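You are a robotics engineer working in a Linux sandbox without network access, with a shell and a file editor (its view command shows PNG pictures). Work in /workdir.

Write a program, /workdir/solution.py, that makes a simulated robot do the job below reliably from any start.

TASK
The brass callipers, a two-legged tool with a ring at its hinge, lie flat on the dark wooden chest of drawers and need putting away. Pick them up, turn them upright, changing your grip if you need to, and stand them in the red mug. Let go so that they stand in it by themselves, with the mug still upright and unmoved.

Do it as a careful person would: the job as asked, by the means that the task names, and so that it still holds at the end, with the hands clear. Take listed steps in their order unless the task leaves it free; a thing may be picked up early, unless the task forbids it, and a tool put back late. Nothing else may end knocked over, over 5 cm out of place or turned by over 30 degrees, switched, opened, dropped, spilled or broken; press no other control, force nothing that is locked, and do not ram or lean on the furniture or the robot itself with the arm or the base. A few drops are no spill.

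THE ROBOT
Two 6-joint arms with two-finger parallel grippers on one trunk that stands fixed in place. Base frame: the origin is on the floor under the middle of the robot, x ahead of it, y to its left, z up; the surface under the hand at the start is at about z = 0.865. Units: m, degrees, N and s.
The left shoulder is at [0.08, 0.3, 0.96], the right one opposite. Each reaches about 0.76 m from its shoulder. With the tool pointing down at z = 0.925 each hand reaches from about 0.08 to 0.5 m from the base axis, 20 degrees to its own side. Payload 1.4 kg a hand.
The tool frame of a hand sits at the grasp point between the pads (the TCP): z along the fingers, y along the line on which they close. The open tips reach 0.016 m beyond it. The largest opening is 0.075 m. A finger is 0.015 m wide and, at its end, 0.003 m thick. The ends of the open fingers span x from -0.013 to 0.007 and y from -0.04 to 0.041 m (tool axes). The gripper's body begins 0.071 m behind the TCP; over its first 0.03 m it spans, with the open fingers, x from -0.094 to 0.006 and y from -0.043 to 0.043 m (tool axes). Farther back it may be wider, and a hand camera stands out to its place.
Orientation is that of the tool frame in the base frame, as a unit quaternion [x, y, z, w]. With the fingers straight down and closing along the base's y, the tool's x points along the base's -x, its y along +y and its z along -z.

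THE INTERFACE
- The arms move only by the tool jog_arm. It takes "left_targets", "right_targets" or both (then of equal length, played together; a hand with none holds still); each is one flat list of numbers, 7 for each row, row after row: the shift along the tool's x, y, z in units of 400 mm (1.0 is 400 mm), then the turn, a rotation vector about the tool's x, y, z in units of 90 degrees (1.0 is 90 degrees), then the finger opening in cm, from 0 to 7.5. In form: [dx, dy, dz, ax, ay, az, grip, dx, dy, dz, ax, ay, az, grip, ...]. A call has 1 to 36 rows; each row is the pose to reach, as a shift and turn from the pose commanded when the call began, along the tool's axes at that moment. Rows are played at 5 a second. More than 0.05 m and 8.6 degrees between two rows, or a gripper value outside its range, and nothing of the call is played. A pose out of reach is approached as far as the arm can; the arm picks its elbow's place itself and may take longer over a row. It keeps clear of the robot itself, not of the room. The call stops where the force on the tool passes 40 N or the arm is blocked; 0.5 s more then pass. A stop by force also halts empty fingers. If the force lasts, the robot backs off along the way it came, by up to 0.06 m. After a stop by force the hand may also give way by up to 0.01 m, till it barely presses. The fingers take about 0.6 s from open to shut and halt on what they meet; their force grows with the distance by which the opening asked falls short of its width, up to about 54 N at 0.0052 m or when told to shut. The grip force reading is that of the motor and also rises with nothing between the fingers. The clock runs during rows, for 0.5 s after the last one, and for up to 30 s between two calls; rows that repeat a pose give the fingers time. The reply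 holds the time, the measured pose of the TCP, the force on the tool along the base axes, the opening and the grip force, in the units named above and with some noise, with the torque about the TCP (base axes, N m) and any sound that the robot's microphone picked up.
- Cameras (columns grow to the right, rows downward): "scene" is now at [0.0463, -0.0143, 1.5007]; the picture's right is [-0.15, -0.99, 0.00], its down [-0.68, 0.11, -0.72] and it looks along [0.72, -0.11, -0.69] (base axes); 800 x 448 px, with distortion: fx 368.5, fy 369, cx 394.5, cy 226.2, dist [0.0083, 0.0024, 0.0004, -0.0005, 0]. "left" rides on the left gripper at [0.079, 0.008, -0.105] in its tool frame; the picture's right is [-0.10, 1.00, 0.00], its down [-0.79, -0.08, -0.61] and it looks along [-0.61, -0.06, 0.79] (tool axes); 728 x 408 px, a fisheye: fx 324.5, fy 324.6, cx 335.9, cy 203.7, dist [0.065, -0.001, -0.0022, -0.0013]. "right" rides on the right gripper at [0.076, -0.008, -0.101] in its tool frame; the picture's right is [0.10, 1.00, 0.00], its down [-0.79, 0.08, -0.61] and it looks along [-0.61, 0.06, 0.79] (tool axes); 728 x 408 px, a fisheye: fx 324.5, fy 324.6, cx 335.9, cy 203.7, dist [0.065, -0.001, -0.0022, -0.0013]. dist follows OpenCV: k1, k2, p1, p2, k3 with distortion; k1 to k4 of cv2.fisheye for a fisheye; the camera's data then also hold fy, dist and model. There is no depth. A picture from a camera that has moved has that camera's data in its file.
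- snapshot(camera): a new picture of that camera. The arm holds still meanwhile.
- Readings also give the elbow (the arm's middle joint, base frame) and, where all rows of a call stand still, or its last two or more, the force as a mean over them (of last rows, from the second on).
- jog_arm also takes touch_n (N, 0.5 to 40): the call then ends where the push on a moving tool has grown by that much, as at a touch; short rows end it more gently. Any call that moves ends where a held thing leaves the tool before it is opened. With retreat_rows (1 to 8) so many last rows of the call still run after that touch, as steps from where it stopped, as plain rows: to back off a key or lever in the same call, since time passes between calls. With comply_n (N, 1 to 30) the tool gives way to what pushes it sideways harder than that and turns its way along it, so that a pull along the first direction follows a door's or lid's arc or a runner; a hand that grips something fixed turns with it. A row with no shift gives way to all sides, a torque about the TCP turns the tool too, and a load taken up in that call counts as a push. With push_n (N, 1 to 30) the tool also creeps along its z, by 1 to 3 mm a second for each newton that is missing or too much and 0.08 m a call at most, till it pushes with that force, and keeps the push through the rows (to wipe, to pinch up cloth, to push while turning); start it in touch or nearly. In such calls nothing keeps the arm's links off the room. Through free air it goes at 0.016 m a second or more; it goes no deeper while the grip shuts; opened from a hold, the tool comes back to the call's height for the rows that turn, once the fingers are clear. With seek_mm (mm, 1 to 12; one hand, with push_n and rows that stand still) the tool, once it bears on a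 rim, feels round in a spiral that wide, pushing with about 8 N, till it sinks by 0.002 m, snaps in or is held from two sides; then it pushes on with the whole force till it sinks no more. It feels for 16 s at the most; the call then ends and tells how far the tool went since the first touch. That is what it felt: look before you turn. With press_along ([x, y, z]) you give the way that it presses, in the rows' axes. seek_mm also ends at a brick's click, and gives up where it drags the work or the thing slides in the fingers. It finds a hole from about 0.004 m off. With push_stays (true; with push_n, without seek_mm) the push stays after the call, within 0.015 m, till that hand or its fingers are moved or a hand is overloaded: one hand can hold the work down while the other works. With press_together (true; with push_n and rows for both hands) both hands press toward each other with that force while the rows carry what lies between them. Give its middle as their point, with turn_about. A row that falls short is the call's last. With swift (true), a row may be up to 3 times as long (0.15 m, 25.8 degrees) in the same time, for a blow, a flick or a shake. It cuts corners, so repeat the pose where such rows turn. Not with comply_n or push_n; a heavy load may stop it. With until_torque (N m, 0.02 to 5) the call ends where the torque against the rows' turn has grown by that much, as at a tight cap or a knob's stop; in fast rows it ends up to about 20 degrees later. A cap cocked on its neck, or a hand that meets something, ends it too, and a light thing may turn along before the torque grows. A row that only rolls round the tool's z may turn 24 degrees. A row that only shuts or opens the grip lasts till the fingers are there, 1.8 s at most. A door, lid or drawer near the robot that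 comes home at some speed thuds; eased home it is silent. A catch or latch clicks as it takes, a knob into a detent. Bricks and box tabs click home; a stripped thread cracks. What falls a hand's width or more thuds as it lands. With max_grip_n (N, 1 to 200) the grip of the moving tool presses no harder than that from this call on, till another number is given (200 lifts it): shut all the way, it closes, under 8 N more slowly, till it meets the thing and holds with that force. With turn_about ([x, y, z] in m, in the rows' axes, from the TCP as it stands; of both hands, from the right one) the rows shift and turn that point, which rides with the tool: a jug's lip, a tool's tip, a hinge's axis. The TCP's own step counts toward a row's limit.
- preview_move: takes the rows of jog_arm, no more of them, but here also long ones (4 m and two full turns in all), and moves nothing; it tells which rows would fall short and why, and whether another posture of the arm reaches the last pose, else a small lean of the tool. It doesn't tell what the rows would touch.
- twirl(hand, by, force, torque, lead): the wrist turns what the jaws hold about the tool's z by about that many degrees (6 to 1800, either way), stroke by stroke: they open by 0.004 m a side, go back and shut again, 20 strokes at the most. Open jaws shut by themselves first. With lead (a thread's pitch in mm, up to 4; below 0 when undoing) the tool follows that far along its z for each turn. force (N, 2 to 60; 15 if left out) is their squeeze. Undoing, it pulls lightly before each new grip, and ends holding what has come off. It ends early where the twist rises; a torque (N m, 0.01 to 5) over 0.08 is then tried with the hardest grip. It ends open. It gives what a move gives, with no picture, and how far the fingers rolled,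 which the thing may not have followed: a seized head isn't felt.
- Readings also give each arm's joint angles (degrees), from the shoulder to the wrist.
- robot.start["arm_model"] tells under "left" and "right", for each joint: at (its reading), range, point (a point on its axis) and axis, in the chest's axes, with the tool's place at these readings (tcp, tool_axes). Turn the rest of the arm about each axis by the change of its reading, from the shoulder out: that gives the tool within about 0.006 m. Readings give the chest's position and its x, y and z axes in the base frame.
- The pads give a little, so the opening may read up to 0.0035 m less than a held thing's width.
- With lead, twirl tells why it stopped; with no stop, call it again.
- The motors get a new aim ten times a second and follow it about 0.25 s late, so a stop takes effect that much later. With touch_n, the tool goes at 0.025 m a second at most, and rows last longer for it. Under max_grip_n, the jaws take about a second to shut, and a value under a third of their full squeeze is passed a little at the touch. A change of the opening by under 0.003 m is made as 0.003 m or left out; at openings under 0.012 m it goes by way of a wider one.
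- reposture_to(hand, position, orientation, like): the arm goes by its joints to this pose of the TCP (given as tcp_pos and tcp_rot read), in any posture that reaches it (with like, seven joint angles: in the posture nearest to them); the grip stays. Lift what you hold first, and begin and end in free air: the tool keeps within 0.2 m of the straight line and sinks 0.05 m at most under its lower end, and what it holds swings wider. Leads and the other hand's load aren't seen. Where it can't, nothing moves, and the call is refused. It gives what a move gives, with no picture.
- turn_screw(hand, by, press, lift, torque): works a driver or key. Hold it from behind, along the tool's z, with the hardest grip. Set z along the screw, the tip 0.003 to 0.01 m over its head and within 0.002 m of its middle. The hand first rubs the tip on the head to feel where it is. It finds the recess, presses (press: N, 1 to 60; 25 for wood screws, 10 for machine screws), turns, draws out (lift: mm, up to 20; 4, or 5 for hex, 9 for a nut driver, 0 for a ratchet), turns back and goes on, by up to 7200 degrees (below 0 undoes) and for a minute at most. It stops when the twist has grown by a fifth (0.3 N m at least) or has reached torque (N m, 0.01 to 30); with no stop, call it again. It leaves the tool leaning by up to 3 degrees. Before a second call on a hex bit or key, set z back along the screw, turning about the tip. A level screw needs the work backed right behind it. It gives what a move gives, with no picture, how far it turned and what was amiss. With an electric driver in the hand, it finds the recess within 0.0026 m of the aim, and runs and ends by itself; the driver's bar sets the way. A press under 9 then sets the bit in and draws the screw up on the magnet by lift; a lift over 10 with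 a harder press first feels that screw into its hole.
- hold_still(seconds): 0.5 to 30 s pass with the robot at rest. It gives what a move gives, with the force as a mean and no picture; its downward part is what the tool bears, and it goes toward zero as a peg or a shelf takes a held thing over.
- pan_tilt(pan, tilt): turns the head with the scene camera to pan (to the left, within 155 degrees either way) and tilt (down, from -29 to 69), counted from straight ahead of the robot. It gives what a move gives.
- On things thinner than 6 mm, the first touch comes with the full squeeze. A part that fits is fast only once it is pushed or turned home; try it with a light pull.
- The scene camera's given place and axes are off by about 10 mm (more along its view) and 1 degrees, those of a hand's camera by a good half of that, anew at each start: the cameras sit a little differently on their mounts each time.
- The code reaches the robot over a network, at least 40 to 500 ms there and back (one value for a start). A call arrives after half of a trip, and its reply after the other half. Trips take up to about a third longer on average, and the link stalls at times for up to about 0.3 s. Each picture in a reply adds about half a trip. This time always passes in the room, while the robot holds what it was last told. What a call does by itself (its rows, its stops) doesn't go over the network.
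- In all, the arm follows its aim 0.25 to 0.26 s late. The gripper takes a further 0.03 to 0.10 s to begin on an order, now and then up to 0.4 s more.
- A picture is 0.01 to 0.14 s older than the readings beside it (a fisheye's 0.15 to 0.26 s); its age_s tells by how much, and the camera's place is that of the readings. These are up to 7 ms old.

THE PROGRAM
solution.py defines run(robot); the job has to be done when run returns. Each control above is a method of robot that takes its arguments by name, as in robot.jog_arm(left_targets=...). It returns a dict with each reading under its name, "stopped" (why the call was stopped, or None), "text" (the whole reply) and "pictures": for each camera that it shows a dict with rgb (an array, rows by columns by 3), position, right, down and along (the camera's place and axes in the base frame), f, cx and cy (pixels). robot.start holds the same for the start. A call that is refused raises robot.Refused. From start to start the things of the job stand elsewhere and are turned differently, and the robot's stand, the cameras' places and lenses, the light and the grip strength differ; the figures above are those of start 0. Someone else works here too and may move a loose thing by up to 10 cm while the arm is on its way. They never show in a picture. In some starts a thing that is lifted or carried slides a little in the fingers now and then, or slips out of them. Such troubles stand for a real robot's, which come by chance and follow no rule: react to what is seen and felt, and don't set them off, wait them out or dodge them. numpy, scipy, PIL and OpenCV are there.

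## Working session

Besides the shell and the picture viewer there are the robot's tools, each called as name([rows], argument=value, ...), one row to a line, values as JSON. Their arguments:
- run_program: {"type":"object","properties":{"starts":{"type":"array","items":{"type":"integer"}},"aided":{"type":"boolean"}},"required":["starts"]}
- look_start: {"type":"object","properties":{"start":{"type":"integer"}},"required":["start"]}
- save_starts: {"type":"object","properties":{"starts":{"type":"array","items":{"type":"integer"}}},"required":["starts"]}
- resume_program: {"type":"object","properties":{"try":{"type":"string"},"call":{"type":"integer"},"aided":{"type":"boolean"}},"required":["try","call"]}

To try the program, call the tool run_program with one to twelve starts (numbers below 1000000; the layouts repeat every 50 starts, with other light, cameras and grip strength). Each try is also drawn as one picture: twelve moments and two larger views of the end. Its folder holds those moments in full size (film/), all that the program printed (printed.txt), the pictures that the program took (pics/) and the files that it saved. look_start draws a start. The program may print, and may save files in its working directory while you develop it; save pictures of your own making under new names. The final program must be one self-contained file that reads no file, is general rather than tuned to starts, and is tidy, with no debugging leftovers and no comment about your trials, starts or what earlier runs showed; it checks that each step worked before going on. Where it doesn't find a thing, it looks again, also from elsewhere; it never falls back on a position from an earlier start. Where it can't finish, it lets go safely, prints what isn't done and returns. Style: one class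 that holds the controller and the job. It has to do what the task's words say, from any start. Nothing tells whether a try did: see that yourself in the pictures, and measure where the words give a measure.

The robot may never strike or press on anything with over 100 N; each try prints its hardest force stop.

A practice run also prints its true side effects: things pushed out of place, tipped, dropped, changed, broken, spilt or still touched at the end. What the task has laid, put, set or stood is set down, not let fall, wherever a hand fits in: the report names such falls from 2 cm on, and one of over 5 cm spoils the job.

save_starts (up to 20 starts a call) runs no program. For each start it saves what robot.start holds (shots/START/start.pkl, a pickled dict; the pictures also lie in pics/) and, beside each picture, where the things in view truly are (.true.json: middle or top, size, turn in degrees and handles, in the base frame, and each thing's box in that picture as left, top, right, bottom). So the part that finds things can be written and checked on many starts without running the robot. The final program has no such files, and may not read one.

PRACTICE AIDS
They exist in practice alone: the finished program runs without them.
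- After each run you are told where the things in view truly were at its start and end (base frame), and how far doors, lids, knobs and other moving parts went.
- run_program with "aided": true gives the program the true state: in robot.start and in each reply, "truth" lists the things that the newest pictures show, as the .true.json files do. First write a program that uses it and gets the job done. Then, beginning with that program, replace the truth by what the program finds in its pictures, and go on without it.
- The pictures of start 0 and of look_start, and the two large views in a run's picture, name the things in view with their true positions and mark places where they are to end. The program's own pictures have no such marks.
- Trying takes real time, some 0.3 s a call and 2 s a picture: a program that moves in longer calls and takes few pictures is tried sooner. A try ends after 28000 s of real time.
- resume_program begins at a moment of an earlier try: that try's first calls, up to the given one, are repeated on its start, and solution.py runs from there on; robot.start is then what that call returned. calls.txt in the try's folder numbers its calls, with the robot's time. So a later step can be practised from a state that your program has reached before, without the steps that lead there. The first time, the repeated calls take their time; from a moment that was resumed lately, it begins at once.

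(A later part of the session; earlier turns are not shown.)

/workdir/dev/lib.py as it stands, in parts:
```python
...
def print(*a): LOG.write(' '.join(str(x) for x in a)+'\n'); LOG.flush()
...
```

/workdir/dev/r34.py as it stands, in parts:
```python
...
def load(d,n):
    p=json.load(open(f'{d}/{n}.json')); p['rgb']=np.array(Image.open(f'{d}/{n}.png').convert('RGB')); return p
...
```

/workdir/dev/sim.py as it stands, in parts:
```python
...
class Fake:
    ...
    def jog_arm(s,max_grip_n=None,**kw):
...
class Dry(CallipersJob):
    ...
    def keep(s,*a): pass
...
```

```bash
cd /workdir; cat runs/036_start34/log.txt | cut -c1-220 | sed -n 170,300p; echo ......; grep -v '^mug\|^edge\|^standing' runs/036_start84/log.txt | cut -c1-220 | head -110
```

```text
mug 0.820 [0.4397, 0.022, 0.865] [8.8, -10.9, 0.0]mm (0.609, 1.000)
#82 snap right None None
inspect 0.680 [0.5258, -0.062, 0.8834] [0.6, 3.1, -2.4] 0.978
agree [-18.6, -7.5, 0.0]mm -2.428
#83 t179 r at 530 -64 955.4 lag -1 -0 38 r3.9 g45.5 
#84 t180 r at 555 -46 970.4 lag 24 17 85 r14.4 g45.5 
SETBACK the right arm did not get to its aim
#85 t183 r at 249 -360 994.4 lag -0 -1 4 r0.4 g45.8 
#86 snap scene None None
edge 0.369 shelf [0.499, 0.252]
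mug 0.800 [0.4209, 0.0145, 0.865] [3.6, 22.8, 0.0]mm (0.613, 1.000)
standing 0.257 0.130
lying 0.520 [0.5147, -0.0938, 0.87] 6.567 0.968
#87 t188 r at 411 -106 942.9 lag -0 -0 3 r0.7 g45.8 
#88 snap scene None None
mug 0.810 [0.4211, 0.0145, 0.865] [18.7, -1.3, 0.0]mm (0.620, 1.000)
#89 snap right None None
inspect 0.690 [0.5105, -0.092, 0.8787] [2.3, 2.1, -1.8] 0.957
agree [-2.1, 0.3, 0.0]mm -1.742
#90 t190 r at 510 -93 912.1 lag -1 3 3 r1.1 g45.8 
#91 t191 r at 511 -95 912.4 lag -0 3 5 r1.3 g45.8 
#92 t192 r at 511 -96 911.0 lag -0 2 6 r1.1 g45.8 
#93 snap right None None
follow 0.830 [0.5129, -0.0922, 0.8824] [0.2, 2.4, 0.7]mm [0.2511, 0.6146, -0.7537] 0.514
#94 t193 r at 510 -95 908.1 lag -1 -0 3 r0.5 g45.8 
contact expected 0.894
#95 t194 r at 511 -94 904.0 lag 0 1 6 r0.7 g45.8 
#96 t194 r at 512 -95 900.8 lag 1 1 7 r0.7 g45.8 
#97 t196 r at 512 -94 899.1 lag 1 1 9 r0.8 g45.8 
#98 t197 r at 513 -95 898.7 lag 2 1 13 r0.9 g45.8 
#99 t198 r at 512 -95 899.2 lag 1 1 5 r0.9 g45.8 
#100 snap right None None
follow 0.860 [0.509, -0.0919, 0.8874] [-4.0, 0.2, -1.0]mm [-0.0249, -0.312, 0.1109] 0.467
miss [5.6, 3.1, 0.3]mm
#101 t199 r at 511 -95 919.2 lag 0 0 5 r0.9 g45.8 
#102 t200 r at 506 -95 908.4 lag -0 -2 -7 r1.2 g45.8 
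#103 t200 r at 508 -93 915.0 lag 1 -1 -6 r0.8 g45.8 
#104 snap right None None
follow 0.840 [0.5091, -0.0905, 0.8875] [0.2, 1.4, 0.1]mm [0.1675, 0.1598, 0.1617] 0.511
#105 t202 r at 507 -93 914.8 lag 0 -2 -6 r0.8 g45.8 
contact expected 0.898
#106 t203 r at 507 -92 901.3 lag 0 -2 -1 r0.7 g45.8 
#107 t204 r at 506 -93 900.6 lag -0 -3 2 r0.5 g45.8 
#108 t205 r at 506 -93 900.5 lag -0 -2 6 r0.5 g45.8 
#109 t206 r at 507 -93 900.1 lag 0 -2 10 r0.5 g45.8 
#110 t206 r at 506 -93 900.3 lag -0 -3 5 r0.5 g45.8 
#111 snap right None None
follow 0.850 [0.507, -0.0902, 0.8885] [-2.1, 0.4, -1.0]mm [0.0116, -0.4553, 0.1621] 0.462
miss [2.2, 2.5, 0.8]mm
#112 t208 r at 507 -93 899.6 lag 1 -3 4 r0.8 g20.9 
#113 t210 r at 509 -94 950.8 lag 2 -4 6 r1.3 g0.0 ['stopped in row 5 (right hand): the held thing left the tool; the commanded pose is now the measured one']
SETBACK stopped in row 5 (right hand): the held thing left the tool; the commanded pose is now the measured one
#114 t211 r at 509 -94 950.8 lag -0 0 0 r0.0 g0.0 
#115 t212 r at 508 -94 949.7 lag -1 0 -1 r0.3 g46.2 
#116 t214 r at 508 -94 983.5 lag -1 -1 3 r0.6 g46.2 
#117 t217 r at 247 -360 992.5 lag -2 -1 3 r1.0 g46.2 
#118 snap scene None None
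edge 0.367 shelf [0.497, 0.252]
mug 0.790 [0.4189, 0.0148, 0.865] [14.8, 11.5, 0.0]mm (0.611, 1.000)
standing 0.286 0.146
lying 0.520 [0.5138, -0.0953, 0.87] 2.979 0.976
#119 t221 r at 400 -101 951.8 lag 0 -1 1 r0.6 g46.2 
#120 snap scene None None
mug 0.810 [0.4191, 0.015, 0.865] [18.9, -0.2, 0.0]mm (0.615, 1.000)
#121 snap right None None
inspect 0.660 [0.516, -0.094, 0.8812] [1.6, 2.7, -2.3] 0.949
agree [5.3, 0.8, 0.0]mm -2.213
#122 t223 r at 519 -93 917.2 lag 1 4 3 r1.4 g46.2 
#123 t224 r at 515 -96 915.1 lag -2 4 3 r0.6 g46.2 
#124 t225 r at 518 -98 912.7 lag -1 2 2 r0.3 g46.2 
#125 t226 r at 518 -97 910.8 lag -0 2 -2 r0.3 g46.2 
#126 snap right None None
follow 0.840 [0.5134, -0.0947, 0.8869] [-5.7, 1.2, 0.5]mm [-0.0497, -0.2226, -0.2664] 0.493
#127 t227 r at 509 -97 903.6 lag -3 -0 -9 r1.4 g46.2 
contact expected 0.898
#128 t228 r at 510 -97 898.8 lag -1 -0 -3 r0.8 g46.2 
#129 t229 r at 510 -97 898.7 lag -1 0 1 r0.6 g46.2 
#130 t230 r at 510 -97 898.6 lag -2 -0 5 r0.3 g46.2 
#131 t231 r at 510 -98 898.3 lag -2 -1 9 r0.3 g46.2 
#132 t232 r at 510 -98 898.8 lag -2 -1 5 r0.3 g46.2 
#133 snap right None None
follow 0.800 [0.5111, -0.0933, 0.8869] [-2.3, 1.3, -1.0]mm [0.0437, -0.5191, 0.2982] 0.477
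miss [1.1, 4.5, 1.0]mm
#134 t233 r at 511 -98 898.4 lag -1 -1 5 r0.3 g20.7 
#135 t235 r at 511 -97 945.0 lag -1 -0 1 r0.7 g20.7 
#136 snap right None None
gripped [0.4, 1.9, 0.2]mm [-2.0, -0.8, 2.6] 0.481
#137 t239 r at 512 -98 1061.5 lag 0 -1 7 r0.6 g0.0 ['stopped in row 12 (right hand): the held thing left the tool; the commanded pose is now the measured one']
SETBACK stopped in row 12 (right hand): the held thing left the tool; the commanded pose is now the measured one
#138 t240 r at 512 -98 1061.6 lag 0 -0 0 r0.0 g0.0 ['stops so far: 1', 'stopped in row 1 (right hand): the arm was blocked; the commanded pose is now the measured one']
SETBACK stopped in row 1 (right hand): the arm was blocked; the commanded pose is now the measured one
#139 t241 r at 513 -98 1061.5 lag 0 -0 -0 r0.0 g0.0 ['stops so far: 2', 'stopped in row 1 (right hand): the arm was blocked; the commanded pose is now the measured one']
SETBACK stopped in row 1 (right hand): the arm was blocked; the commanded pose is now the measured one
#140 t243 r at 513 -98 1061.6 lag 0 -0 0 r0.0 g0.0 ['stops so far: 3', 'stopped in row 1 (right hand): the arm was blocked; the commanded pose is now the measured one']
SETBACK stopped in row 1 (right hand): the arm was blocked; the commanded pose is now the measured one
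#141 t244 r at 513 -99 1061.6 lag 0 -0 0 r0.0 g0.0 ['stops so far: 4', 'stopped in row 1 (right hand): the arm was blocked; the commanded pose is now the measured one']
SETBACK stopped in row 1 (right hand): the arm was blocked; the commanded pose is now the measured one
#142 t245 r at 513 -99 1061.6 lag 0 0 0 r0.0 g0.0 ['stops so far: 5', 'stopped in row 1 (right hand): the arm was blocked; the commanded pose is now the measured one']
SETBACK stopped in row 1 (right hand): the arm was blocked; the commanded pose is now the measured one
#143 t247 r at 513 -99 1061.7 lag -0 -0 0 r0.0 g0.0 ['stops so far: 6', 'stopped in row 1 (right hand): the arm was blocked; the commanded pose is now the measured one']
SETBACK stopped in row 1 (right hand): the arm was blocked; the commanded pose is now the measured one
#144 t248 r at 513 -99 1061.7 lag 0 0 0 r0.0 g0.0 ['stops so far: 7', 'stopped in row 1 (right hand): the arm was blocked; the commanded pose is now the measured one']
SETBACK stopped in row 1 (right hand): the arm was blocked; the commanded pose is now the measured one
#145 t249 r at 513 -99 1061.7 lag 0 0 0 r0.0 g0.0 ['stops so far: 8', 'stopped in row 1 (right hand): the arm was blocked; the commanded pose is now the measured one']
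SETBACK stopped in row 1 (right hand): the arm was blocked; the commanded pose is now the measured one
#146 t250 r at 513 -99 1061.7 lag 0 0 0 r0.0 g0.0 ['stops so far: 9', 'stopped in row 1 (right hand): the arm was blocked; the commanded pose is now the measured one']
SETBACK stopped in row 1 (right hand): the arm was blocked; the commanded pose is now the measured one
#147 t252 r at 513 -99 1061.7 lag 0 0 0 r0.0 g0.0 ['stops so far: 10', 'stopped in row 1 (right hand): the arm was blocked; the commanded pose is now the measured one']
SETBACK stopped in row 1 (right hand): the arm was blocked; the commanded pose is now the measured one
#148 t253 r at 513 -99 1061.7 lag 0 0 0 r0.0 g0.0 ['stops so far: 11', 'stopped in row 1 (right hand): the arm was blocked; the commanded pose is now the measured one']
SETBACK stopped in row 1 (right hand): the arm was blocked; the commanded pose is now the measured one
#149 t254 r at 513 -99 1061.7 lag 0 0 0 r0.0 g0.0 ['stops so far: 12', 'stopped in row 1 (right hand): the arm was blocked; the commanded pose is now the measured one']
SETBACK stopped in row 1 (right hand): the arm was blocked; the commanded pose is now the measured one
#150 t256 r at 513 -99 1061.7 lag 0 0 0 r0.0 g0.0 ['stops so far: 13', 'stopped in row 1 (right hand): the arm was blocked; the commanded pose is now the measured one']
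SETBACK stopped in row 1 (right hand): the arm was blocked; the commanded pose is now the measured one
#151 t257 r at 513 -99 1061.7 lag 0 0 0 r0.0 g0.0 ['stops so far: 14', 'stopped in row 1 (right hand): the arm was blocked; the commanded pose is now the measured one']
SETBACK stopped in row 1 (right hand): the arm was blocked; the commanded pose is now the measured one
#152 t258 r at 513 -99 1061.7 lag 0 0 0 r0.0 g0.0 ['stops so far: 15', 'stopped in row 1 (right hand): the arm was blocked; the commanded pose is now the measured one']
SETBACK stopped in row 1 (right hand): the arm was blocked; the commanded pose is now the measured one
#153 t259 r at 513 -99 1061.7 lag 0 0 0 r0.0 g0.0 ['stops so far: 16', 'stopped in row 1 (right hand): the arm was blocked; the commanded pose is now the measured one']
#154 t261 r at 513 -99 1061.7 lag 0 0 0 r0.0 g0.0 ['stops so far: 17', 'stopped in row 1 (right hand): the arm was blocked; the commanded pose is now the measured one']
cpu 87.536
......
#1 t2 l at 396 297 928.0 lag -2 -0 -7 r1.0 g74.9 
#2 t4 l at 251 358 991.1 lag 2 -1 1 r0.4 g74.9 
#3 t5 r at 396 -303 928.9 lag -3 0 -6 r0.9 g74.9 
#4 t7 r at 250 -360 991.8 lag 1 -1 2 r0.5 g74.9 
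#5 pan_tilt {'pan': 0, 'tilt': 55}
#6 snap scene None None
lying 0.490 [0.6224, -0.0827, 0.87] -0.360 0.902
#7 t15 l at 266 116 1098.9 lag -2 0 -1 r0.3 g74.9 
#8 snap scene None None
#9 snap left None None
droop left 0 1.824 3.998
droop left 2.549 -0.562 1.614
gauged left 2.712 margin 19.036 [0.2687, 0.1168, 1.1001]
#10 t18 l at 248 359 994.1 lag -1 -1 4 r0.4 g74.9 
#11 snap scene None None
lying 0.500 [0.6222, -0.0829, 0.87] -0.464 0.920
#12 t24 r at 260 -138 1099.4 lag -3 -2 -1 r0.5 g74.9 
#13 snap scene None None
#14 snap right None None
droop right 0 10.084 14.302
droop right 11.490 -0.922 3.834
gauged right 12.153 margin 17.990 [0.2633, -0.1365, 1.1]
#15 t27 r at 248 -362 992.8 lag -2 -3 3 r0.8 g74.9 
#16 snap scene None None
lying 0.480 [0.6218, -0.0828, 0.87] -0.505 0.915
plan 0.761 (right, [-90.0, -20.0, 0.0]mm, 0, 6) [[0.6218, -0.0828], [0.6218, -0.0828], [0.5618, -0.1278]] [-0.5, 9.5] edge 0.361
#17 t42 r at 521 -82 943.5 lag 3 -1 3 r0.9 g33.9 
#18 snap scene None None
#19 snap right None None
mount [10.7, -2.2, 0.7]mm
inspect 0.630 [0.63, -0.0461, 0.8874] [1.3246, -1.282, 0.0072] 0.756
agree [6.9, 35.4, 0.0]mm -0.008
#20 t46 r at 247 -361 990.7 lag -3 -2 1 r1.2 g33.9 
#21 snap scene None None
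lying 0.490 [0.6228, -0.0829, 0.8699] -0.458 0.917
#22 t52 r at 519 -82 940.3 lag 2 -1 -0 r0.8 g33.9 
#23 snap scene None None
#24 snap right None None
inspect 0.650 [0.6274, -0.0477, 0.8877] [0.5, -1.6, -0.4] 0.767
agree [4.1, 34.9, 0.0]mm -0.375
plan 1.901 (right, [-75.0, -17.5, 0.0]mm, 0, 10) [[0.6259, -0.0479], [0.6259, -0.0479], [0.5509, -0.0929]] [-0.5, 9.5] edge 0.365
#25 t60 r at 551 -67 923.0 lag 5 -2 6 r1.9 g33.9 
#26 t62 r at 542 -66 915.7 lag -0 -3 4 r0.6 g33.9 
#27 t63 r at 547 -64 910.2 lag 1 -2 -3 r0.6 g33.9 
#28 t64 r at 544 -66 907.0 lag -2 -4 -12 r1.9 g33.9 
#29 snap right None None
follow 0.890 [0.6305, -0.0408, 0.8866] [4.7, 7.4, -0.0]mm [0.0027, 0.4965, 0.3225] 0.845
#30 t66 r at 557 -55 928.7 lag 4 -1 10 r1.8 g33.9 
contact expected 0.896
#31 t67 r at 548 -59 904.6 lag -5 -5 5 r1.7 g33.9 
#32 t68 r at 545 -60 903.7 lag -8 -7 8 r1.8 g33.9 
#33 t69 r at 544 -61 902.2 lag -9 -7 10 r1.9 g34.3 
#34 t71 r at 543 -61 901.7 lag -11 -7 14 r1.9 g33.9 
#35 t72 r at 545 -61 903.3 lag -9 -7 7 r1.6 g33.9 
#36 t74 r at 554 -57 904.8 lag 1 -3 8 r0.9 g7.7 
#37 t78 r at 475 -123 891.1 lag -1 0 -6 r1.4 g7.7 
#38 t79 r at 484 -120 900.4 lag 6 4 4 r1.0 g7.7 
#39 t80 r at 480 -121 899.4 lag -2 -0 0 r0.3 g7.7 
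#40 t81 r at 481 -121 899.8 lag -1 -0 1 r0.3 g27.6 
#41 t83 r at 480 -121 921.7 lag -3 -0 -8 r1.0 g27.6 
#42 t85 r at 249 -362 991.6 lag -0 -3 2 r0.4 g27.6 
#43 snap scene None None
lying 0.500 [0.5563, -0.0887, 0.87] 10.516 0.966
#44 t91 r at 454 -109 943.0 lag -0 -2 3 r1.0 g45.8 
#45 snap scene None None
#46 snap right None None
inspect 0.740 [0.55, -0.0919, 0.8805] [-0.4, 2.2, -1.4] 0.946
agree [-4.2, -2.0, 0.0]mm -1.426
#47 t94 r at 559 -87 933.6 lag 8 4 21 r3.7 g45.8 
#48 t96 r at 574 -79 931.9 lag 31 16 38 r11.2 g45.8 ['stops so far: 1, the hardest at 63 N', 'stopped in row 2 (right hand): the force on the tool passed its limit at 63 N (the readings are from after the stop); the comm
SETBACK stopped in row 2 (right hand): the force on the tool passed its limit at 63 N (the readings are from after the stop); the commanded pose is now the measured one
#49 t101 r at 574 -346 962.6 lag 324 14 -27 r7.2 g45.8 ['stops so far: 2, the hardest at 63 N', 'stopped in row 13 (right hand): the arm was blocked; the commanded pose is now the measured one']
SETBACK stopped in row 13 (right hand): the arm was blocked; the commanded pose is now the measured one
#50 t102 r at 574 -346 964.1 lag 324 14 -26 r7.0 g45.8 ['right hand out of reach, approached as far as the arm can: row 1 (row 1: joint 3, 4 at its end (1 is at the shoulder); short by 0.033 m and 1.0 degrees)', 'stops s
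#51 snap scene None None
lying 0.540 [0.5525, -0.0903, 0.87] 10.848 0.972
#52 t106 r at 577 -346 972.5 lag 127 -236 32 r11.8 g45.8 ['right hand out of reach, approached as far as the arm can: row 1 (row 1: joint 3, 4 at its end (1 is at the shoulder); short by 0.035 m and 2.0 degrees)', 'stops
SETBACK the right arm fell short
#53 t107 r at 577 -346 972.6 lag 328 14 -17 r5.7 g45.8 ['right hand out of reach, approached as far as the arm can: row 1 (row 1: joint 3, 4 at its end (1 is at the shoulder); short by 0.033 m and 1.0 degrees)', 'stops s
#54 snap scene None None
lying 0.530 [0.5516, -0.0903, 0.87] 10.914 0.980
#55 t111 r at 577 -346 971.1 lag 128 -236 31 r11.9 g45.8 ['right hand out of reach, approached as far as the arm can: row 1 (row 1: joint 3, 4 at its end (1 is at the shoulder); short by 0.033 m and 2.0 degrees)', 'stops
SETBACK the right arm fell short
#56 t112 r at 577 -346 971.2 lag 328 14 -19 r5.9 g45.8 ['right hand out of reach, approached as far as the arm can: row 1 (row 1: joint 3, 4 at its end (1 is at the shoulder); short by 0.034 m and 1.0 degrees)', 'stops s
#57 snap scene None None
lying 0.540 [0.5522, -0.0903, 0.87] 10.769 0.973
#58 t115 r at 577 -346 971.2 lag 128 -236 31 r11.8 g45.8 ['right hand out of reach, approached as far as the arm can: row 1 (row 1: joint 3, 4 at its end (1 is at the shoulder); short by 0.033 m and 2.0 degrees)', 'stops
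SETBACK the right arm fell short
#59 t116 r at 577 -346 971.3 lag 328 14 -19 r5.9 g45.8 ['right hand out of reach, approached as far as the arm can: row 1 (row 1: joint 3, 4 at its end (1 is at the shoulder); short by 0.031 m and 1.0 degrees)', 'stops s
#60 snap scene None None
lying 0.520 [0.551, -0.0906, 0.87] 10.779 0.978
#61 t119 r at 577 -346 971.4 lag 129 -236 31 r11.8 g45.8 ['right hand out of reach, approached as far as the arm can: row 1 (row 1: joint 3, 4 at its end (1 is at the shoulder); short by 0.033 m and 2.0 degrees)', 'stops
SETBACK the right arm fell short
#62 t120 r at 577 -345 971.4 lag 328 14 -19 r5.9 g45.8 ['right hand out of reach, approached as far as the arm can: row 1 (row 1: joint 3, 4 at its end (1 is at the shoulder); short by 0.031 m and 1.0 degrees)', 'stops s
#63 snap scene None None
lying 0.530 [0.5508, -0.091, 0.87] 10.417 0.976
plan 0.233 (right, [-75.0, -17.5, 0.0]mm, 0, 6) [[0.5508, -0.091], [0.5508, -0.091], [0.5508, -0.091]] [10.4, 10.4] edge 0.361
#64 t140 r at 577 -345 972.0 lag 129 -236 32 r11.3 g33.6 ['right hand out of reach, approached as far as the arm can: row 1 (row 1: joint 3, 4 at its end (1 is at the shoulder); short by 0.037 m and 2.0 degrees)', 'stops
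SETBACK the right arm fell short
#65 t141 r at 577 -345 972.0 lag 327 14 -18 r5.8 g33.6 ['right hand out of reach, approached as far as the arm can: row 1 (row 1: joint 3, 4 at its end (1 is at the shoulder); short by 0.034 m and 1.0 degrees)', 'stops s
#66 snap scene None None
lying 0.520 [0.5515, -0.0909, 0.87] 10.529 0.974
plan 1.000 (right, [-90.0, 20.0, 0.0]mm, 0, 6) [[0.5515, -0.0909], [0.5515, -0.0909], [0.5515, -0.1059]] [10.5, 10.5] edge 0.361
#67 t163 r at 577 -346 971.9 lag 129 -236 32 r11.4 g33.6 ['right hand out of reach, approached as far as the arm can: row 1 (row 1: joint 3, 4 at its end (1 is at the shoulder); short by 0.034 m and 2.0 degrees)', 'stops
SETBACK stopped in row 2 (right hand): the arm was blocked; the commanded pose is now the measured one
#68 t164 r at 577 -346 971.6 lag 328 14 -18 r5.8 g33.6 ['right hand out of reach, approached as far as the arm can: row 1 (row 1: joint 3, 4 at its end (1 is at the shoulder); short by 0.032 m and 1.0 degrees)', 'stops s
#69 snap scene None None
lying 0.520 [0.5511, -0.0909, 0.87] 10.473 0.974
plan 1.700 (right, [-90.0, -20.0, 0.0]mm, 0, 6) [[0.5511, -0.0909], [0.5511, -0.0909], [0.5511, -0.1059]] [10.5, 10.5] edge 0.361
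#70 t182 r at 577 -345 971.1 lag 129 -236 31 r11.4 g33.6 ['right hand out of reach, approached as far as the arm can: row 1 (row 1: joint 3, 4 at its end (1 is at the shoulder); short by 0.036 m and 2.0 degrees)', 'stops
```

```bash
cd /workdir; ls runs/036_start34 runs/036_start84; sed -n 130,142p runs/036_start34/calls.txt | cut -c1-300; cat dev/bend.py; cat dev/r34c.py; cat dev/kin.py | head -60
```

```text
runs/036_start34:
calls.txt
film
film.png
keep.pkl
log.txt
pics
printed.txt
solution.py

runs/036_start84:
calls.txt
film
film.png
keep.pkl
log.txt
pics
printed.txt
solution.py
130 229.9 s jog_arm
131 230.9 s jog_arm
132 231.7 s jog_arm
133 231.9 s snapshot
134 233.4 s jog_arm
135 235.0 s jog_arm
136 235.1 s snapshot
137 238.7 s jog_arm
138 240.0 s jog_arm
139 241.3 s jog_arm
140 242.7 s jog_arm
141 244.0 s jog_arm
142 245.3 s jog_arm
import glob,pickle
exec(open('/workdir/dev/src/a_head.py').read())
np.set_printoptions(suppress=True,linewidth=190,precision=1)
def angles(hand,pos,rot):
    wrist = pos + rot @ WRIST - SHOULDER[hand]; z=(turn('z', -heading(wrist)) @ rot)[:,2]; pitch = np.arctan2(z[0], z[2]) % (2 * np.pi)
    out = np.hypot(*wrist[:2]) - 0.02 - 0.074 * np.sin(pitch); rise = wrist[2] - 0.074 * np.cos(pitch); u,l = 0.264, 0.2523
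    c=(out**2+rise**2-u*u-l*l)/(2*u*l); b=np.arccos(np.clip(c,-1,1)); sh=np.arctan2(out,rise)-np.arctan2(l*np.sin(b),u+l*c)
    return np.degrees([sh,b,pitch-sh-b])+[0,13.76,-13.76]
if __name__=='__main__':
  L=[]
  for d in sorted(glob.glob('runs/0[23]*')):
    if int(d[5:8])<24 or d[5:8]=='036': continue
    try: K=pickle.load(open(d+'/keep.pkl','rb'))
    except Exception: continue
    st=[s['state'] for t,s in K if t=='snap']; s=min(st,key=lambda s:s['right_joint angles'][3]); L.append((s['right_joint angles'][3],d[9:],s['right_joint angles'][1:5],s['right_tcp_pos'],s['right_wrist_force']))
  for l in sorted(L)[:14]: print(l[1:])
  print(np.percentile([l[0] for l in L],[0,25,50,75]))
  for r in ('036_start84','036_start184','036_start34'):
    K=pickle.load(open(f'runs/{r}/keep.pkl','rb')); print(r)
    for t,s in K:
        if t=='snap' and s['camera']=='right' and s['n']<125:
            st=s['state']; p=np.array(st['right_tcp_pos']); R=Rotation.from_quat(st['right_tcp_rot']).as_matrix(); T=droop_turn('right',p,R,11)@R
            print(s['n'],(p*1000).round(),np.array(st['right_joint angles'])[[1,3,4]],'model',angles('right',p,R),'true',angles('right',p,T),'margin %.0f %.0f'%(joint_margin('right',p,R),joint_margin('right',p,T)),st['right_wrist_force'])
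exec(open('/workdir/dev/r34.py').read().split("if __name__")[0])
from scipy.optimize import least_squares
def pnp(n,P,px,free=True):
    view=view_of(load(d,n)); h=n.split('_')[1]
    rot=view['rot']@CAM[h][1].T; pos=view['pos']-rot@CAM[h][0]
    P=np.array(P,float); px=np.array(px,float)
    def f(x):
        R=rotation(x[3:]); v={**view,'pos':pos+x[:3]+R@(view['pos']-pos),'rot':R@view['rot']}
        return np.r_[(project(v,P)-px).ravel()/2, x[:3]/0.015]
    r=least_squares(f,np.zeros(6),x_scale=[.01]*3+[1]*3)
    print(n,'tcp',pos.round(3),'tilt %.0f'%np.degrees(np.arccos(-rot[2,2])),'shift mm',(r.x[:3]*1000).round(),'turn base',r.x[3:].round(1),'turn tool',(r.x[3:]@rot).round(1),'res',(r.fun[:-3]*2).round(0))
H,T1,T2=[0.6075,-0.07,0.873],[0.478,-0.0948,0.869],[0.478,-0.0452,0.869]
M,W,Pd=[0.411,-0.003,0.96],[0.48,-0.47,0.887],[0.63,-0.47,0.893]
pnp('011_right',[H,T1,T2,M,W,Pd],[[350,201],[348,104],[403,119],[514,140],[12,76],[66,163]])
pnp('000_right',[H,T1,T2,W],[[541,392],[590,310],[621,305],[65,291]])
pnp('029_left',[H,T1,T2,W,Pd],[[342,96],[300,38],[353,28],[30,134],[106,158]])
pnp('089_right',[H,T1,T2],[[365,303],[365,156],[455,170]])
pnp('041_right',[H,T1,T2],[[356,305],[352,124],[476,146]])
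import numpy as np, pickle
from scipy.spatial.transform import Rotation as Rot
class Arm:
    def __init__(s,m,chest):
        s.at=np.array(m['at']); s.rng=np.array(m['range']); s.pt=np.array(m['point'])+chest
        s.ax=np.array(m['axis']); s.tcp=np.array(m['tcp'])+chest
        s.R=Rot.from_matrix(np.array(m['tool_axes']).T).as_matrix()
        s.idx=[i for i in range(7) if np.linalg.norm(s.ax[i])>0.5]
    def fk(s,q,full=False):
        R=np.eye(3); t=np.zeros(3); P=[];A=[]
        for i in s.idx:
            a=s.ax[i]/np.linalg.norm(s.ax[i])
            P.append(R@s.pt[i]+t); A.append(R@a)
            Ri=Rot.from_rotvec(a*np.radians(q[i]-s.at[i])).as_matrix()
            t=t+R@(s.pt[i]-Ri@s.pt[i]); R=R@Ri
        if full: return R@s.tcp+t,R@s.R,np.array(P),np.array(A)
        return R@s.tcp+t,R@s.R
    def ik(s,p,R,q0=None):
        q=(s.at if q0 is None else np.array(q0,float)).copy()
        for it in range(60):
            p1,R1,P,A=s.fk(q,True)
            e=np.r_[p-p1,0.2*Rot.from_matrix(R@R1.T).as_rotvec()]
            if np.linalg.norm(e)<1e-4: break
            J=np.vstack([np.cross(A,p1-P).T,0.2*A.T])
            d=J.T@np.linalg.solve(J@J.T+1e-4*np.eye(6),e)
            d*=min(1,0.4/np.abs(d).max())
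            q[s.idx]+=np.degrees(d); q=np.clip(q,s.rng[:,0],s.rng[:,1])
        return q,np.linalg.norm(e)
def load(n):
    st=pickle.load(open(f'/workdir/shots/{n}/start.pkl','rb'))
    return st,{h:Arm(st['arm_model'][h],np.array(st['chest position'])) for h in('left','right')}
```

```bash
cd /workdir; python3 - <<'E'
import pickle,numpy as np
st=pickle.load(open('shots/34/start.pkl','rb'))
am=st['arm_model']['right']
for k,v in am.items(): print(k,v)
for r in ('036_start34','036_start84'):
    K=pickle.load(open(f'runs/{r}/keep.pkl','rb'))
    for t,d in K:
        if t=='snap': print(r,d['n'],d['camera'],np.round(d['state']['right_tcp_pos'],3),d['state']['right_joint angles'],d['state']['right_wrist_force'])
E
```

```text
at [-0.33, 26.09, 0.0, 93.34, 59.65, 90.79, -0.4]
range [[-148.0, 173.0], [-88.0, 118.0], [0.0, 0.0], [2.0, 175.0], [-88.0, 88.0], [2.0, 178.0], [-118.0, 118.0]]
point [[0.06, -0.3, -0.0409], [0.08, -0.3001, 0.0], [0.08, -0.3001, 0.0], [0.1961, -0.3008, 0.2371], [0.439, -0.3022, 0.1689], [0.4796, -0.3024, 0.0956], [0.4407, -0.3027, 0.0596]]
axis [[0.0, 0.0, 1.0], [0.0058, 1.0, 0.0], [0.0, 0.0, 0.0], [0.0058, 1.0, 0.0], [0.0058, 1.0, 0.0], [-0.9999, 0.0058, -0.0159], [0.0158, -0.0139, -0.9998]]
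slides [False, False, False, False, False, False, False]
tcp [0.3988, -0.3046, -0.072]
tool_axes [[-0.9999, -0.0013, -0.0158], [-0.0011, 0.9999, -0.0139], [0.0158, -0.0139, -0.9998]]
036_start34 6 scene [ 0.25  -0.361  0.991] [-17.5, -19.7, 0.0, 117.6, 68.1, 85.8, -17.0] [2.9, -0.5, 2.9]
036_start34 8 scene [ 0.25  -0.361  0.991] [-17.5, -19.8, 0.0, 117.6, 68.0, 85.8, -16.9] [2.5, -0.4, 2.2]
036_start34 9 left [ 0.25  -0.361  0.991] [-17.5, -19.8, 0.0, 117.6, 68.0, 85.8, -16.9] [2.5, -0.4, 2.2]
036_start34 11 scene [ 0.25  -0.361  0.99 ] [-17.5, -19.8, 0.0, 117.7, 68.0, 85.8, -16.9] [1.6, 0.3, 1.9]
036_start34 13 scene [ 0.247 -0.129  1.098] [42.3, -19.0, 0.0, 95.9, 70.0, 90.1, 0.8] [-3.4, -0.2, -5.5]
036_start34 14 right [ 0.247 -0.129  1.098] [42.3, -19.0, 0.0, 95.9, 70.0, 90.1, 0.8] [-3.4, -0.2, -5.5]
036_start34 16 scene [ 0.25  -0.361  0.992] [-18.5, -33.2, 0.0, 127.1, 58.4, 84.4, -18.4] [1.1, 0.4, 3.1]
036_start34 18 scene [ 0.502 -0.069  0.932] [26.0, 47.5, 0.0, 48.2, 66.9, 91.9, 26.1] [-10.5, -6.8, -3.9]
036_start34 19 right [ 0.502 -0.069  0.932] [26.0, 47.5, 0.0, 48.2, 66.9, 91.9, 26.1] [-10.5, -6.8, -3.9]
036_start34 21 scene [ 0.245 -0.362  0.991] [-18.0, -32.8, 0.0, 126.6, 59.8, 85.8, -17.6] [2.8, -1.7, 3.8]
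036_start34 23 scene [ 0.501 -0.067  0.934] [26.3, 46.9, 0.0, 48.9, 66.5, 91.9, 26.2] [-11.8, -6.2, -3.6]
036_start34 24 right [ 0.501 -0.067  0.934] [26.3, 46.9, 0.0, 48.9, 66.5, 91.9, 26.2] [-11.8, -6.2, -3.6]
036_start34 26 scene [ 0.246 -0.361  0.992] [-18.0, -32.3, 0.0, 126.2, 59.9, 85.6, -17.7] [2.5, -2.8, 3.4]
036_start34 28 scene [ 0.501 -0.068  0.932] [26.2, 46.8, 0.0, 49.5, 66.0, 91.9, 26.2] [-7.0, -3.0, -2.7]
036_start34 29 right [ 0.501 -0.068  0.932] [26.2, 46.8, 0.0, 49.5, 66.0, 91.9, 26.2] [-7.0, -3.0, -2.7]
036_start34 31 scene [ 0.248 -0.362  0.994] [-18.0, -32.4, 0.0, 125.9, 59.7, 85.7, -18.0] [2.2, -2.3, 3.6]
036_start34 33 scene [ 0.249 -0.362  0.992] [-17.9, -32.6, 0.0, 126.7, 58.7, 85.7, -17.3] [0.7, -1.4, 2.2]
036_start34 34 left [ 0.249 -0.362  0.992] [-17.9, -32.6, 0.0, 126.7, 58.7, 85.7, -17.3] [0.7, -1.4, 2.2]
036_start34 36 scene [ 0.249 -0.361  0.991] [-17.8, -32.7, 0.0, 126.7, 58.7, 85.7, -17.3] [0.7, -1.1, 1.6]
036_start34 38 scene [ 0.249 -0.361  0.991] [-17.8, -32.7, 0.0, 126.8, 58.7, 85.7, -17.3] [1.3, -0.6, 2.1]
036_start34 39 left [ 0.249 -0.361  0.991] [-17.8, -32.7, 0.0, 126.8, 58.7, 85.7, -17.3] [1.3, -0.6, 2.1]
036_start34 41 scene [ 0.249 -0.361  0.991] [-17.8, -32.7, 0.0, 126.8, 58.7, 85.7, -17.3] [1.5, -0.5, 2.6]
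036_start34 43 scene [ 0.508 -0.075  0.942] [25.9, 40.6, 0.0, 58.8, 57.5, 94.1, 25.4] [-9.7, -6.4, -4.2]
036_start34 44 right [ 0.508 -0.075  0.942] [25.9, 40.6, 0.0, 58.8, 57.5, 94.1, 25.4] [-9.7, -6.4, -4.2]
036_start34 46 scene [ 0.251 -0.363  0.992] [-18.2, -32.9, 0.0, 126.7, 58.2, 85.4, -17.9] [1.6, -3.7, 2.3]
036_start34 48 scene [ 0.504 -0.078  0.937] [25.8, 40.4, 0.0, 60.0, 57.6, 94.2, 25.5] [-11.2, -4.8, -3.9]
036_start34 49 right [ 0.504 -0.078  0.937] [25.8, 40.4, 0.0, 60.0, 57.6, 94.2, 25.5] [-11.2, -4.8, -3.9]
036_start34 54 right [ 0.543 -0.063  0.905] [25.6, 55.4, 0.0, 40.7, 62.1, 92.5, 16.0] [11.1, 5.7, 1.7]
036_start34 68 scene [ 0.252 -0.361  0.992] [-17.5, -32.9, 0.0, 126.8, 58.1, 85.8, -17.3] [2.3, -3.6, 3.7]
036_start34 70 scene [ 0.466 -0.113  0.943] [24.0, 26.3, 0.0, 81.1, 49.3, 93.8, 22.2] [-8.3, -3.1, -3.1]
036_start34 71 right [ 0.466 -0.113  0.943] [24.0, 26.3, 0.0, 81.1, 49.3, 93.8, 22.2] [-8.3, -3.1, -3.1]
036_start34 73 scene [ 0.251 -0.363  0.993] [-18.3, -32.7, 0.0, 126.5, 58.4, 85.3, -18.0] [0.9, -3.2, 2.7]
036_start34 74 scene [ 0.251 -0.363  0.993] [-18.3, -32.7, 0.0, 126.5, 58.4, 85.3, -18.0] [0.9, -3.2, 2.7]
036_start34 76 scene [ 0.417 -0.069  1.014] [33.0, 16.7, 0.0, 79.8, 55.4, 96.9, 26.3] [-5.4, -5.1, -4.2]
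036_start34 77 right [ 0.417 -0.069  1.014] [33.0, 16.7, 0.0, 79.8, 55.4, 96.9, 26.3] [-5.4, -5.1, -4.2]
036_start34 79 scene [ 0.25  -0.362  0.991] [-17.9, -32.9, 0.0, 127.0, 58.1, 85.7, -17.5] [2.7, -2.2, 3.1]
036_start34 81 scene [ 0.416 -0.069  1.013] [33.1, 16.8, 0.0, 79.7, 55.7, 97.0, 26.6] [-5.0, -5.4, -3.5]
036_start34 82 right [ 0.416 -0.069  1.013] [33.1, 16.8, 0.0, 79.7, 55.7, 97.0, 26.6] [-5.0, -5.4, -3.5]
036_start34 86 scene [ 0.25  -0.361  0.994] [-17.5, -32.5, 0.0, 126.0, 59.2, 85.8, -17.2] [1.5, -1.7, 3.4]
036_start34 88 scene [ 0.411 -0.106  0.943] [28.1, 16.2, 0.0, 95.1, 45.5, 93.4, 21.1] [-6.5, -4.0, -2.5]
036_start34 89 right [ 0.411 -0.106  0.943] [28.1, 16.2, 0.0, 95.1, 45.5, 93.4, 21.1] [-6.5, -4.0, -2.5]
036_start34 93 right [ 0.511 -0.096  0.911] [22.8, 41.0, 0.0, 64.8, 52.7, 90.3, 18.1] [-2.4, -0.8, -0.2]
036_start34 100 right [ 0.512 -0.095  0.899] [22.8, 42.0, 0.0, 65.9, 50.9, 90.2, 18.1] [-1.9, 0.2, 2.0]
036_start34 104 right [ 0.508 -0.094  0.915] [23.1, 40.0, 0.0, 65.7, 52.4, 90.2, 19.1] [6.9, 2.1, 0.3]
036_start34 111 right [ 0.507 -0.093  0.9  ] [23.2, 39.4, 0.0, 70.3, 47.8, 90.2, 19.2] [-0.2, -1.5, 2.9]
036_start34 118 scene [ 0.248 -0.361  0.992] [-17.7, -32.4, 0.0, 126.2, 59.6, 85.7, -17.4] [1.0, -1.3, 3.9]
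036_start34 120 scene [ 0.401 -0.102  0.952] [30.3, 10.0, 0.0, 102.1, 39.9, 97.1, 26.5] [-0.8, -0.8, 0.2]
036_start34 121 right [ 0.401 -0.102  0.952] [30.3, 10.0, 0.0, 102.1, 39.9, 97.1, 26.5] [-0.8, -0.8, 0.2]
036_start34 126 right [ 0.518 -0.097  0.911] [22.4, 44.1, 0.0, 59.4, 56.2, 91.1, 21.8] [4.0, 1.3, 1.4]
036_start34 133 right [ 0.51  -0.098  0.899] [22.6, 41.7, 0.0, 66.4, 51.5, 91.2, 21.9] [0.4, 1.0, 2.2]
036_start34 136 right [ 0.511 -0.098  0.945] [22.7, 41.6, 0.0, 56.0, 61.4, 91.1, 21.9] [-1.8, -1.0, -1.3]
036_start84 6 scene [ 0.251 -0.361  0.99 ] [-17.6, -19.5, 0.0, 117.6, 68.0, 85.6, -17.1] [2.2, -0.1, 1.7]
036_start84 8 scene [ 0.25  -0.361  0.99 ] [-17.6, -19.5, 0.0, 117.6, 68.0, 85.6, -17.1] [1.9, 0.1, 1.8]
036_start84 9 left [ 0.25  -0.361  0.99 ] [-17.6, -19.5, 0.0, 117.6, 68.0, 85.6, -17.1] [1.9, 0.1, 1.8]
036_start84 11 scene [ 0.25  -0.361  0.99 ] [-17.6, -19.5, 0.0, 117.6, 67.9, 85.6, -17.1] [2.2, -0.3, 1.9]
036_start84 13 scene [ 0.261 -0.138  1.099] [38.7, -17.9, 0.0, 94.9, 70.0, 89.8, 0.4] [-1.5, -1.4, -4.0]
036_start84 14 right [ 0.261 -0.138  1.099] [38.7, -17.9, 0.0, 94.9, 70.0, 89.8, 0.4] [-1.5, -1.4, -4.0]
036_start84 16 scene [ 0.248 -0.362  0.993] [-18.7, -32.4, 0.0, 126.2, 59.3, 84.8, -18.5] [0.4, -3.5, 2.4]
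036_start84 18 scene [ 0.521 -0.083  0.944] [24.4, 44.9, 0.0, 50.9, 62.1, 93.8, 24.4] [-10.5, -6.6, -4.3]
036_start84 19 right [ 0.521 -0.083  0.944] [24.4, 44.9, 0.0, 50.9, 62.1, 93.8, 24.4] [-10.5, -6.6, -4.3]
036_start84 21 scene [ 0.247 -0.362  0.991] [-18.1, -31.3, 0.0, 125.8, 60.2, 85.6, -17.9] [1.1, -2.7, 4.3]
036_start84 23 scene [ 0.52  -0.083  0.94 ] [24.5, 44.5, 0.0, 52.2, 61.3, 93.8, 24.5] [-11.6, -6.1, -4.2]
036_start84 24 right [ 0.52  -0.083  0.94 ] [24.5, 44.5, 0.0, 52.2, 61.3, 93.8, 24.5] [-11.6, -6.1, -4.2]
036_start84 29 right [ 0.544 -0.067  0.907] [25.4, 54.9, 0.0, 41.0, 62.1, 93.0, 16.0] [12.0, 5.7, 1.6]
036_start84 43 scene [ 0.25  -0.363  0.992] [-18.3, -31.8, 0.0, 126.2, 59.0, 85.4, -18.1] [3.2, -0.7, 0.8]
036_start84 45 scene [ 0.454 -0.11   0.943] [25.3, 25.2, 0.0, 82.6, 49.5, 92.5, 14.6] [-7.8, -3.5, -1.9]
036_start84 46 right [ 0.454 -0.11   0.943] [25.3, 25.2, 0.0, 82.6, 49.5, 92.5, 14.6] [-7.8, -3.5, -1.9]
036_start84 51 scene [ 0.574 -0.346  0.964] [-3.9, 68.3, 0.0, 0.1, 90.6, 92.7, -4.0] [-8.1, 0.4, -8.9]
036_start84 54 scene [ 0.578 -0.346  0.973] [-3.9, 67.4, 0.0, 0.0, 89.7, 92.7, -4.0] [-7.4, 0.2, -7.1]
036_start84 57 scene [ 0.578 -0.346  0.971] [-3.9, 67.4, 0.0, 0.5, 89.5, 92.7, -4.0] [-7.0, -0.4, -6.4]
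036_start84 60 scene [ 0.578 -0.346  0.971] [-3.9, 67.3, 0.0, 0.6, 89.5, 92.7, -4.0] [-7.3, 0.1, -6.2]
036_start84 63 scene [ 0.578 -0.346  0.971] [-3.9, 67.3, 0.0, 0.6, 89.5, 92.7, -4.0] [-5.9, 0.1, -5.6]
036_start84 66 scene [ 0.577 -0.346  0.972] [-3.8, 67.1, 0.0, 0.8, 89.4, 92.7, -4.0] [-4.1, 0.5, -4.4]
036_start84 69 scene [ 0.578 -0.346  0.972] [-3.9, 67.4, 0.0, 0.4, 89.5, 92.7, -4.0] [-5.7, 0.5, -4.0]
036_start84 73 scene [ 0.578 -0.346  0.971] [-3.9, 67.4, 0.0, 0.5, 89.5, 92.7, -4.0] [-4.5, 0.4, -3.5]
036_start84 76 scene [ 0.576 -0.346  0.96 ] [-3.9, 68.2, 0.0, 1.4, 89.5, 92.7, -4.0] [-7.2, -0.5, -7.0]
036_start84 79 scene [ 0.576 -0.346  0.961] [-3.9, 68.0, 0.0, 1.7, 89.4, 92.7, -4.0] [-5.3, 1.3, -5.9]
036_start84 80 left [ 0.576 -0.346  0.961] [-3.9, 68.0, 0.0, 1.7, 89.4, 92.7, -4.0] [-5.3, 1.3, -5.9]
036_start84 82 scene [ 0.576 -0.346  0.961] [-3.9, 67.9, 0.0, 1.7, 89.4, 92.7, -4.0] [-5.2, 0.1, -5.4]
036_start84 85 scene [ 0.576 -0.346  0.961] [-3.9, 67.9, 0.0, 1.8, 89.4, 92.7, -4.0] [-4.7, 0.6, -5.3]
036_start84 86 left [ 0.576 -0.346  0.961] [-3.9, 67.9, 0.0, 1.8, 89.4, 92.7, -4.0] [-4.7, 0.6, -5.3]
036_start84 90 left [ 0.576 -0.346  0.962] [-3.9, 67.8, 0.0, 1.8, 89.4, 92.7, -4.0] [-4.3, 0.4, -4.4]
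036_start84 110 scene [ 0.578 -0.346  0.953] [-3.9, 68.1, 0.0, 3.3, 88.3, 92.7, -4.0] [7.5, -0.4, 6.6]
036_start84 113 scene [ 0.578 -0.346  0.953] [-3.9, 68.2, 0.0, 3.2, 88.3, 92.7, -4.0] [6.7, -0.6, 5.4]
036_start84 116 scene [ 0.578 -0.346  0.953] [-3.9, 68.2, 0.0, 3.1, 88.3, 92.7, -4.0] [6.2, 0.1, 4.9]
```

```bash
cd /workdir; ls runs/036_start34/film; cat runs/036_start34/printed.txt | tail -25 | cut -c1-200
```

```text
00_0s.png
01_14s.png
02_38s.png
03_56s.png
04_78s.png
05_101s.png
06_125s.png
07_152s.png
08_169s.png
09_188s.png
10_221s.png
11_261s.png
Setback: the callipers are not where they were seen
Setback: the callipers are not where they were seen
Setback: the callipers are not where they were seen
Setback: no way to bring the callipers within reach
Setback: the callipers have been moved
Setback: the right arm did not get to its aim
Setback: stopped in row 5 (right hand): the held thing left the tool; the commanded pose is now the measured one
Setback: stopped in row 12 (right hand): the held thing left the tool; the commanded pose is now the measured one
Setback: stopped in row 1 (right hand): the arm was blocked; the commanded pose is now the measured one
Setback: stopped in row 1 (right hand): the arm was blocked; the commanded pose is now the measured one
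Setback: stopped in row 1 (right hand): the arm was blocked; the commanded pose is now the measured one
Setback: stopped in row 1 (right hand): the arm was blocked; the commanded pose is now the measured one
Setback: stopped in row 1 (right hand): the arm was blocked; the commanded pose is now the measured one
Setback: stopped in row 1 (right hand): the arm was blocked; the commanded pose is now the measured one
Setback: stopped in row 1 (right hand): the arm was blocked; the commanded pose is now the measured one
Setback: stopped in row 1 (right hand): the arm was blocked; the commanded pose is now the measured one
Setback: stopped in row 1 (right hand): the arm was blocked; the commanded pose is now the measured one
Setback: stopped in row 1 (right hand): the arm was blocked; the commanded pose is now the measured one
Setback: stopped in row 1 (right hand): the arm was blocked; the commanded pose is now the measured one
Setback: stopped in row 1 (right hand): the arm was blocked; the commanded pose is now the measured one
Setback: stopped in row 1 (right hand): the arm was blocked; the commanded pose is now the measured one
Setback: stopped in row 1 (right hand): the arm was blocked; the commanded pose is now the measured one
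Setback: stopped in row 1 (right hand): the arm was blocked; the commanded pose is now the measured one
Not done: the callipers were not seen standing in the mug.
```

View /workdir/runs/036_start34/film.png

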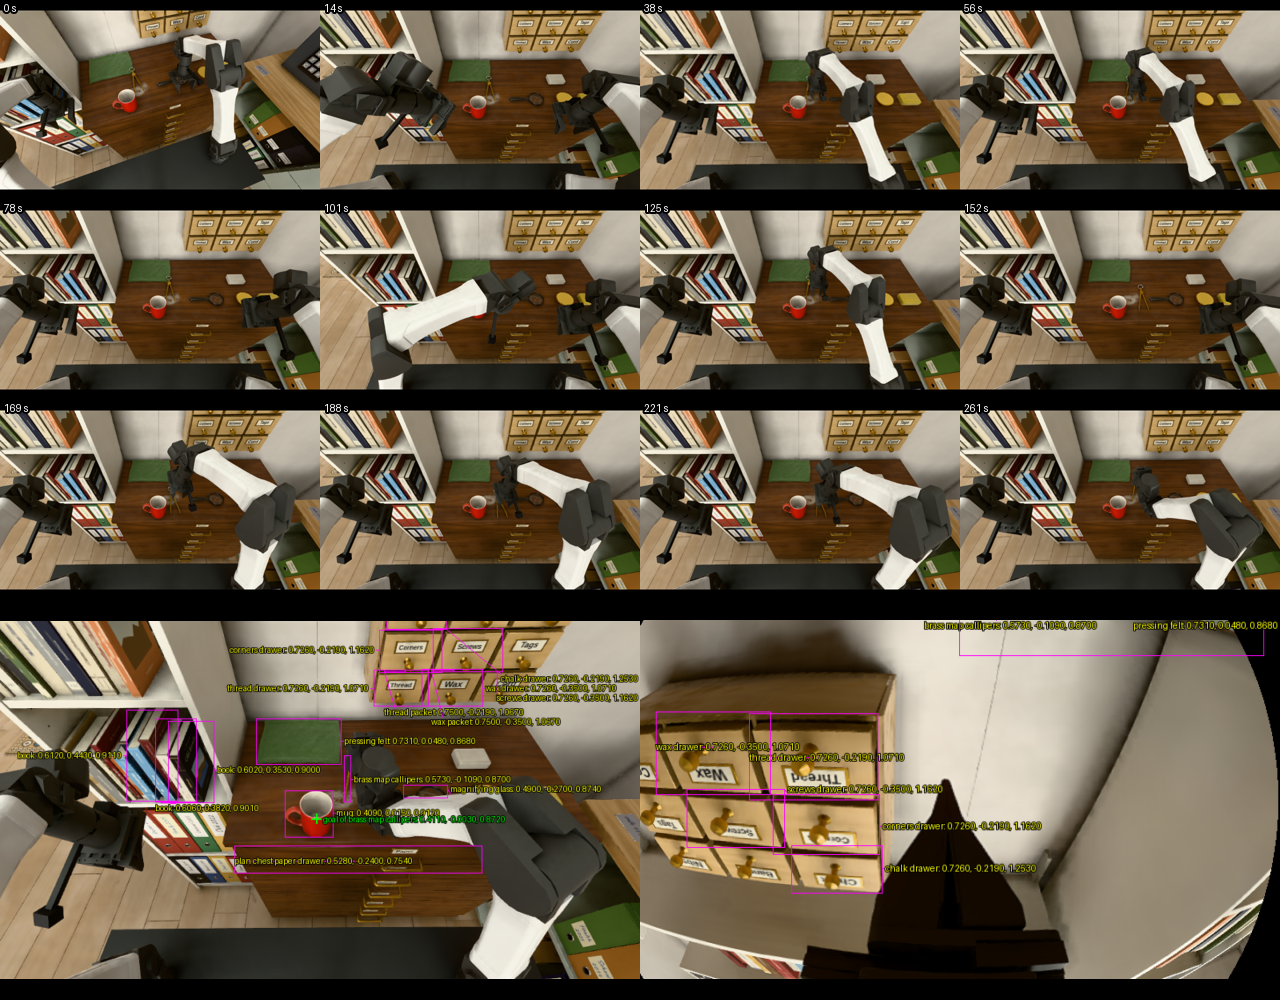

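```bash
cd /workdir; cat > solution.py <<'E'
import numpy as np
def show(tag, r):
    print(tag, r['time'], r['right_tcp_pos'], r['right_tcp_rot'], r['right_joint angles'], r['right_wrist_force'], r['right_finger_gap'], r['right_elbow'])
    print('   ', [l for l in r['text'].split('\n') if not l.startswith(('time','left_','right_','chest','head','truth'))])
def run(robot):
    show('start', robot.start)
    show('still', robot.jog_arm(right_targets=[0,0,0,0,0,0,0]))
    show('open', robot.jog_arm(right_targets=[0,0,0,0,0,0,4.6]*3))
    show('hold', robot.hold_still(seconds=1))
    for name, row in (('x+',[0.03,0,0,0,0,0,4.6]),('x-',[-0.03,0,0,0,0,0,4.6]),('z+',[0,0,0.03,0,0,0,4.6]),('z-',[0,0,-0.03,0,0,0,4.6]),('ry+',[0,0,0,0,0.08,0,4.6]),('ry-',[0,0,0,0,-0.08,0,4.6])):
        try:
            show(name, robot.jog_arm(right_targets=row*3))
        except robot.Refused as e:
            print(name, 'refused', e)
    try:
        print(robot.preview_move(right_targets=[0,0,0,0,0,0,4.6])['text'][-500:])
    except Exception as e: print('preview', e)
    try:
        show('repost', robot.reposture_to(hand='right', position=[0.35,-0.3,1.05], orientation=[0,0.9659,0,0.2588]))
    except robot.Refused as e: print('refused', e)
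    show('still', robot.jog_arm(right_targets=[0,0,0.02,0,0,0,4.6]))
E
```

```text
(no output)
```

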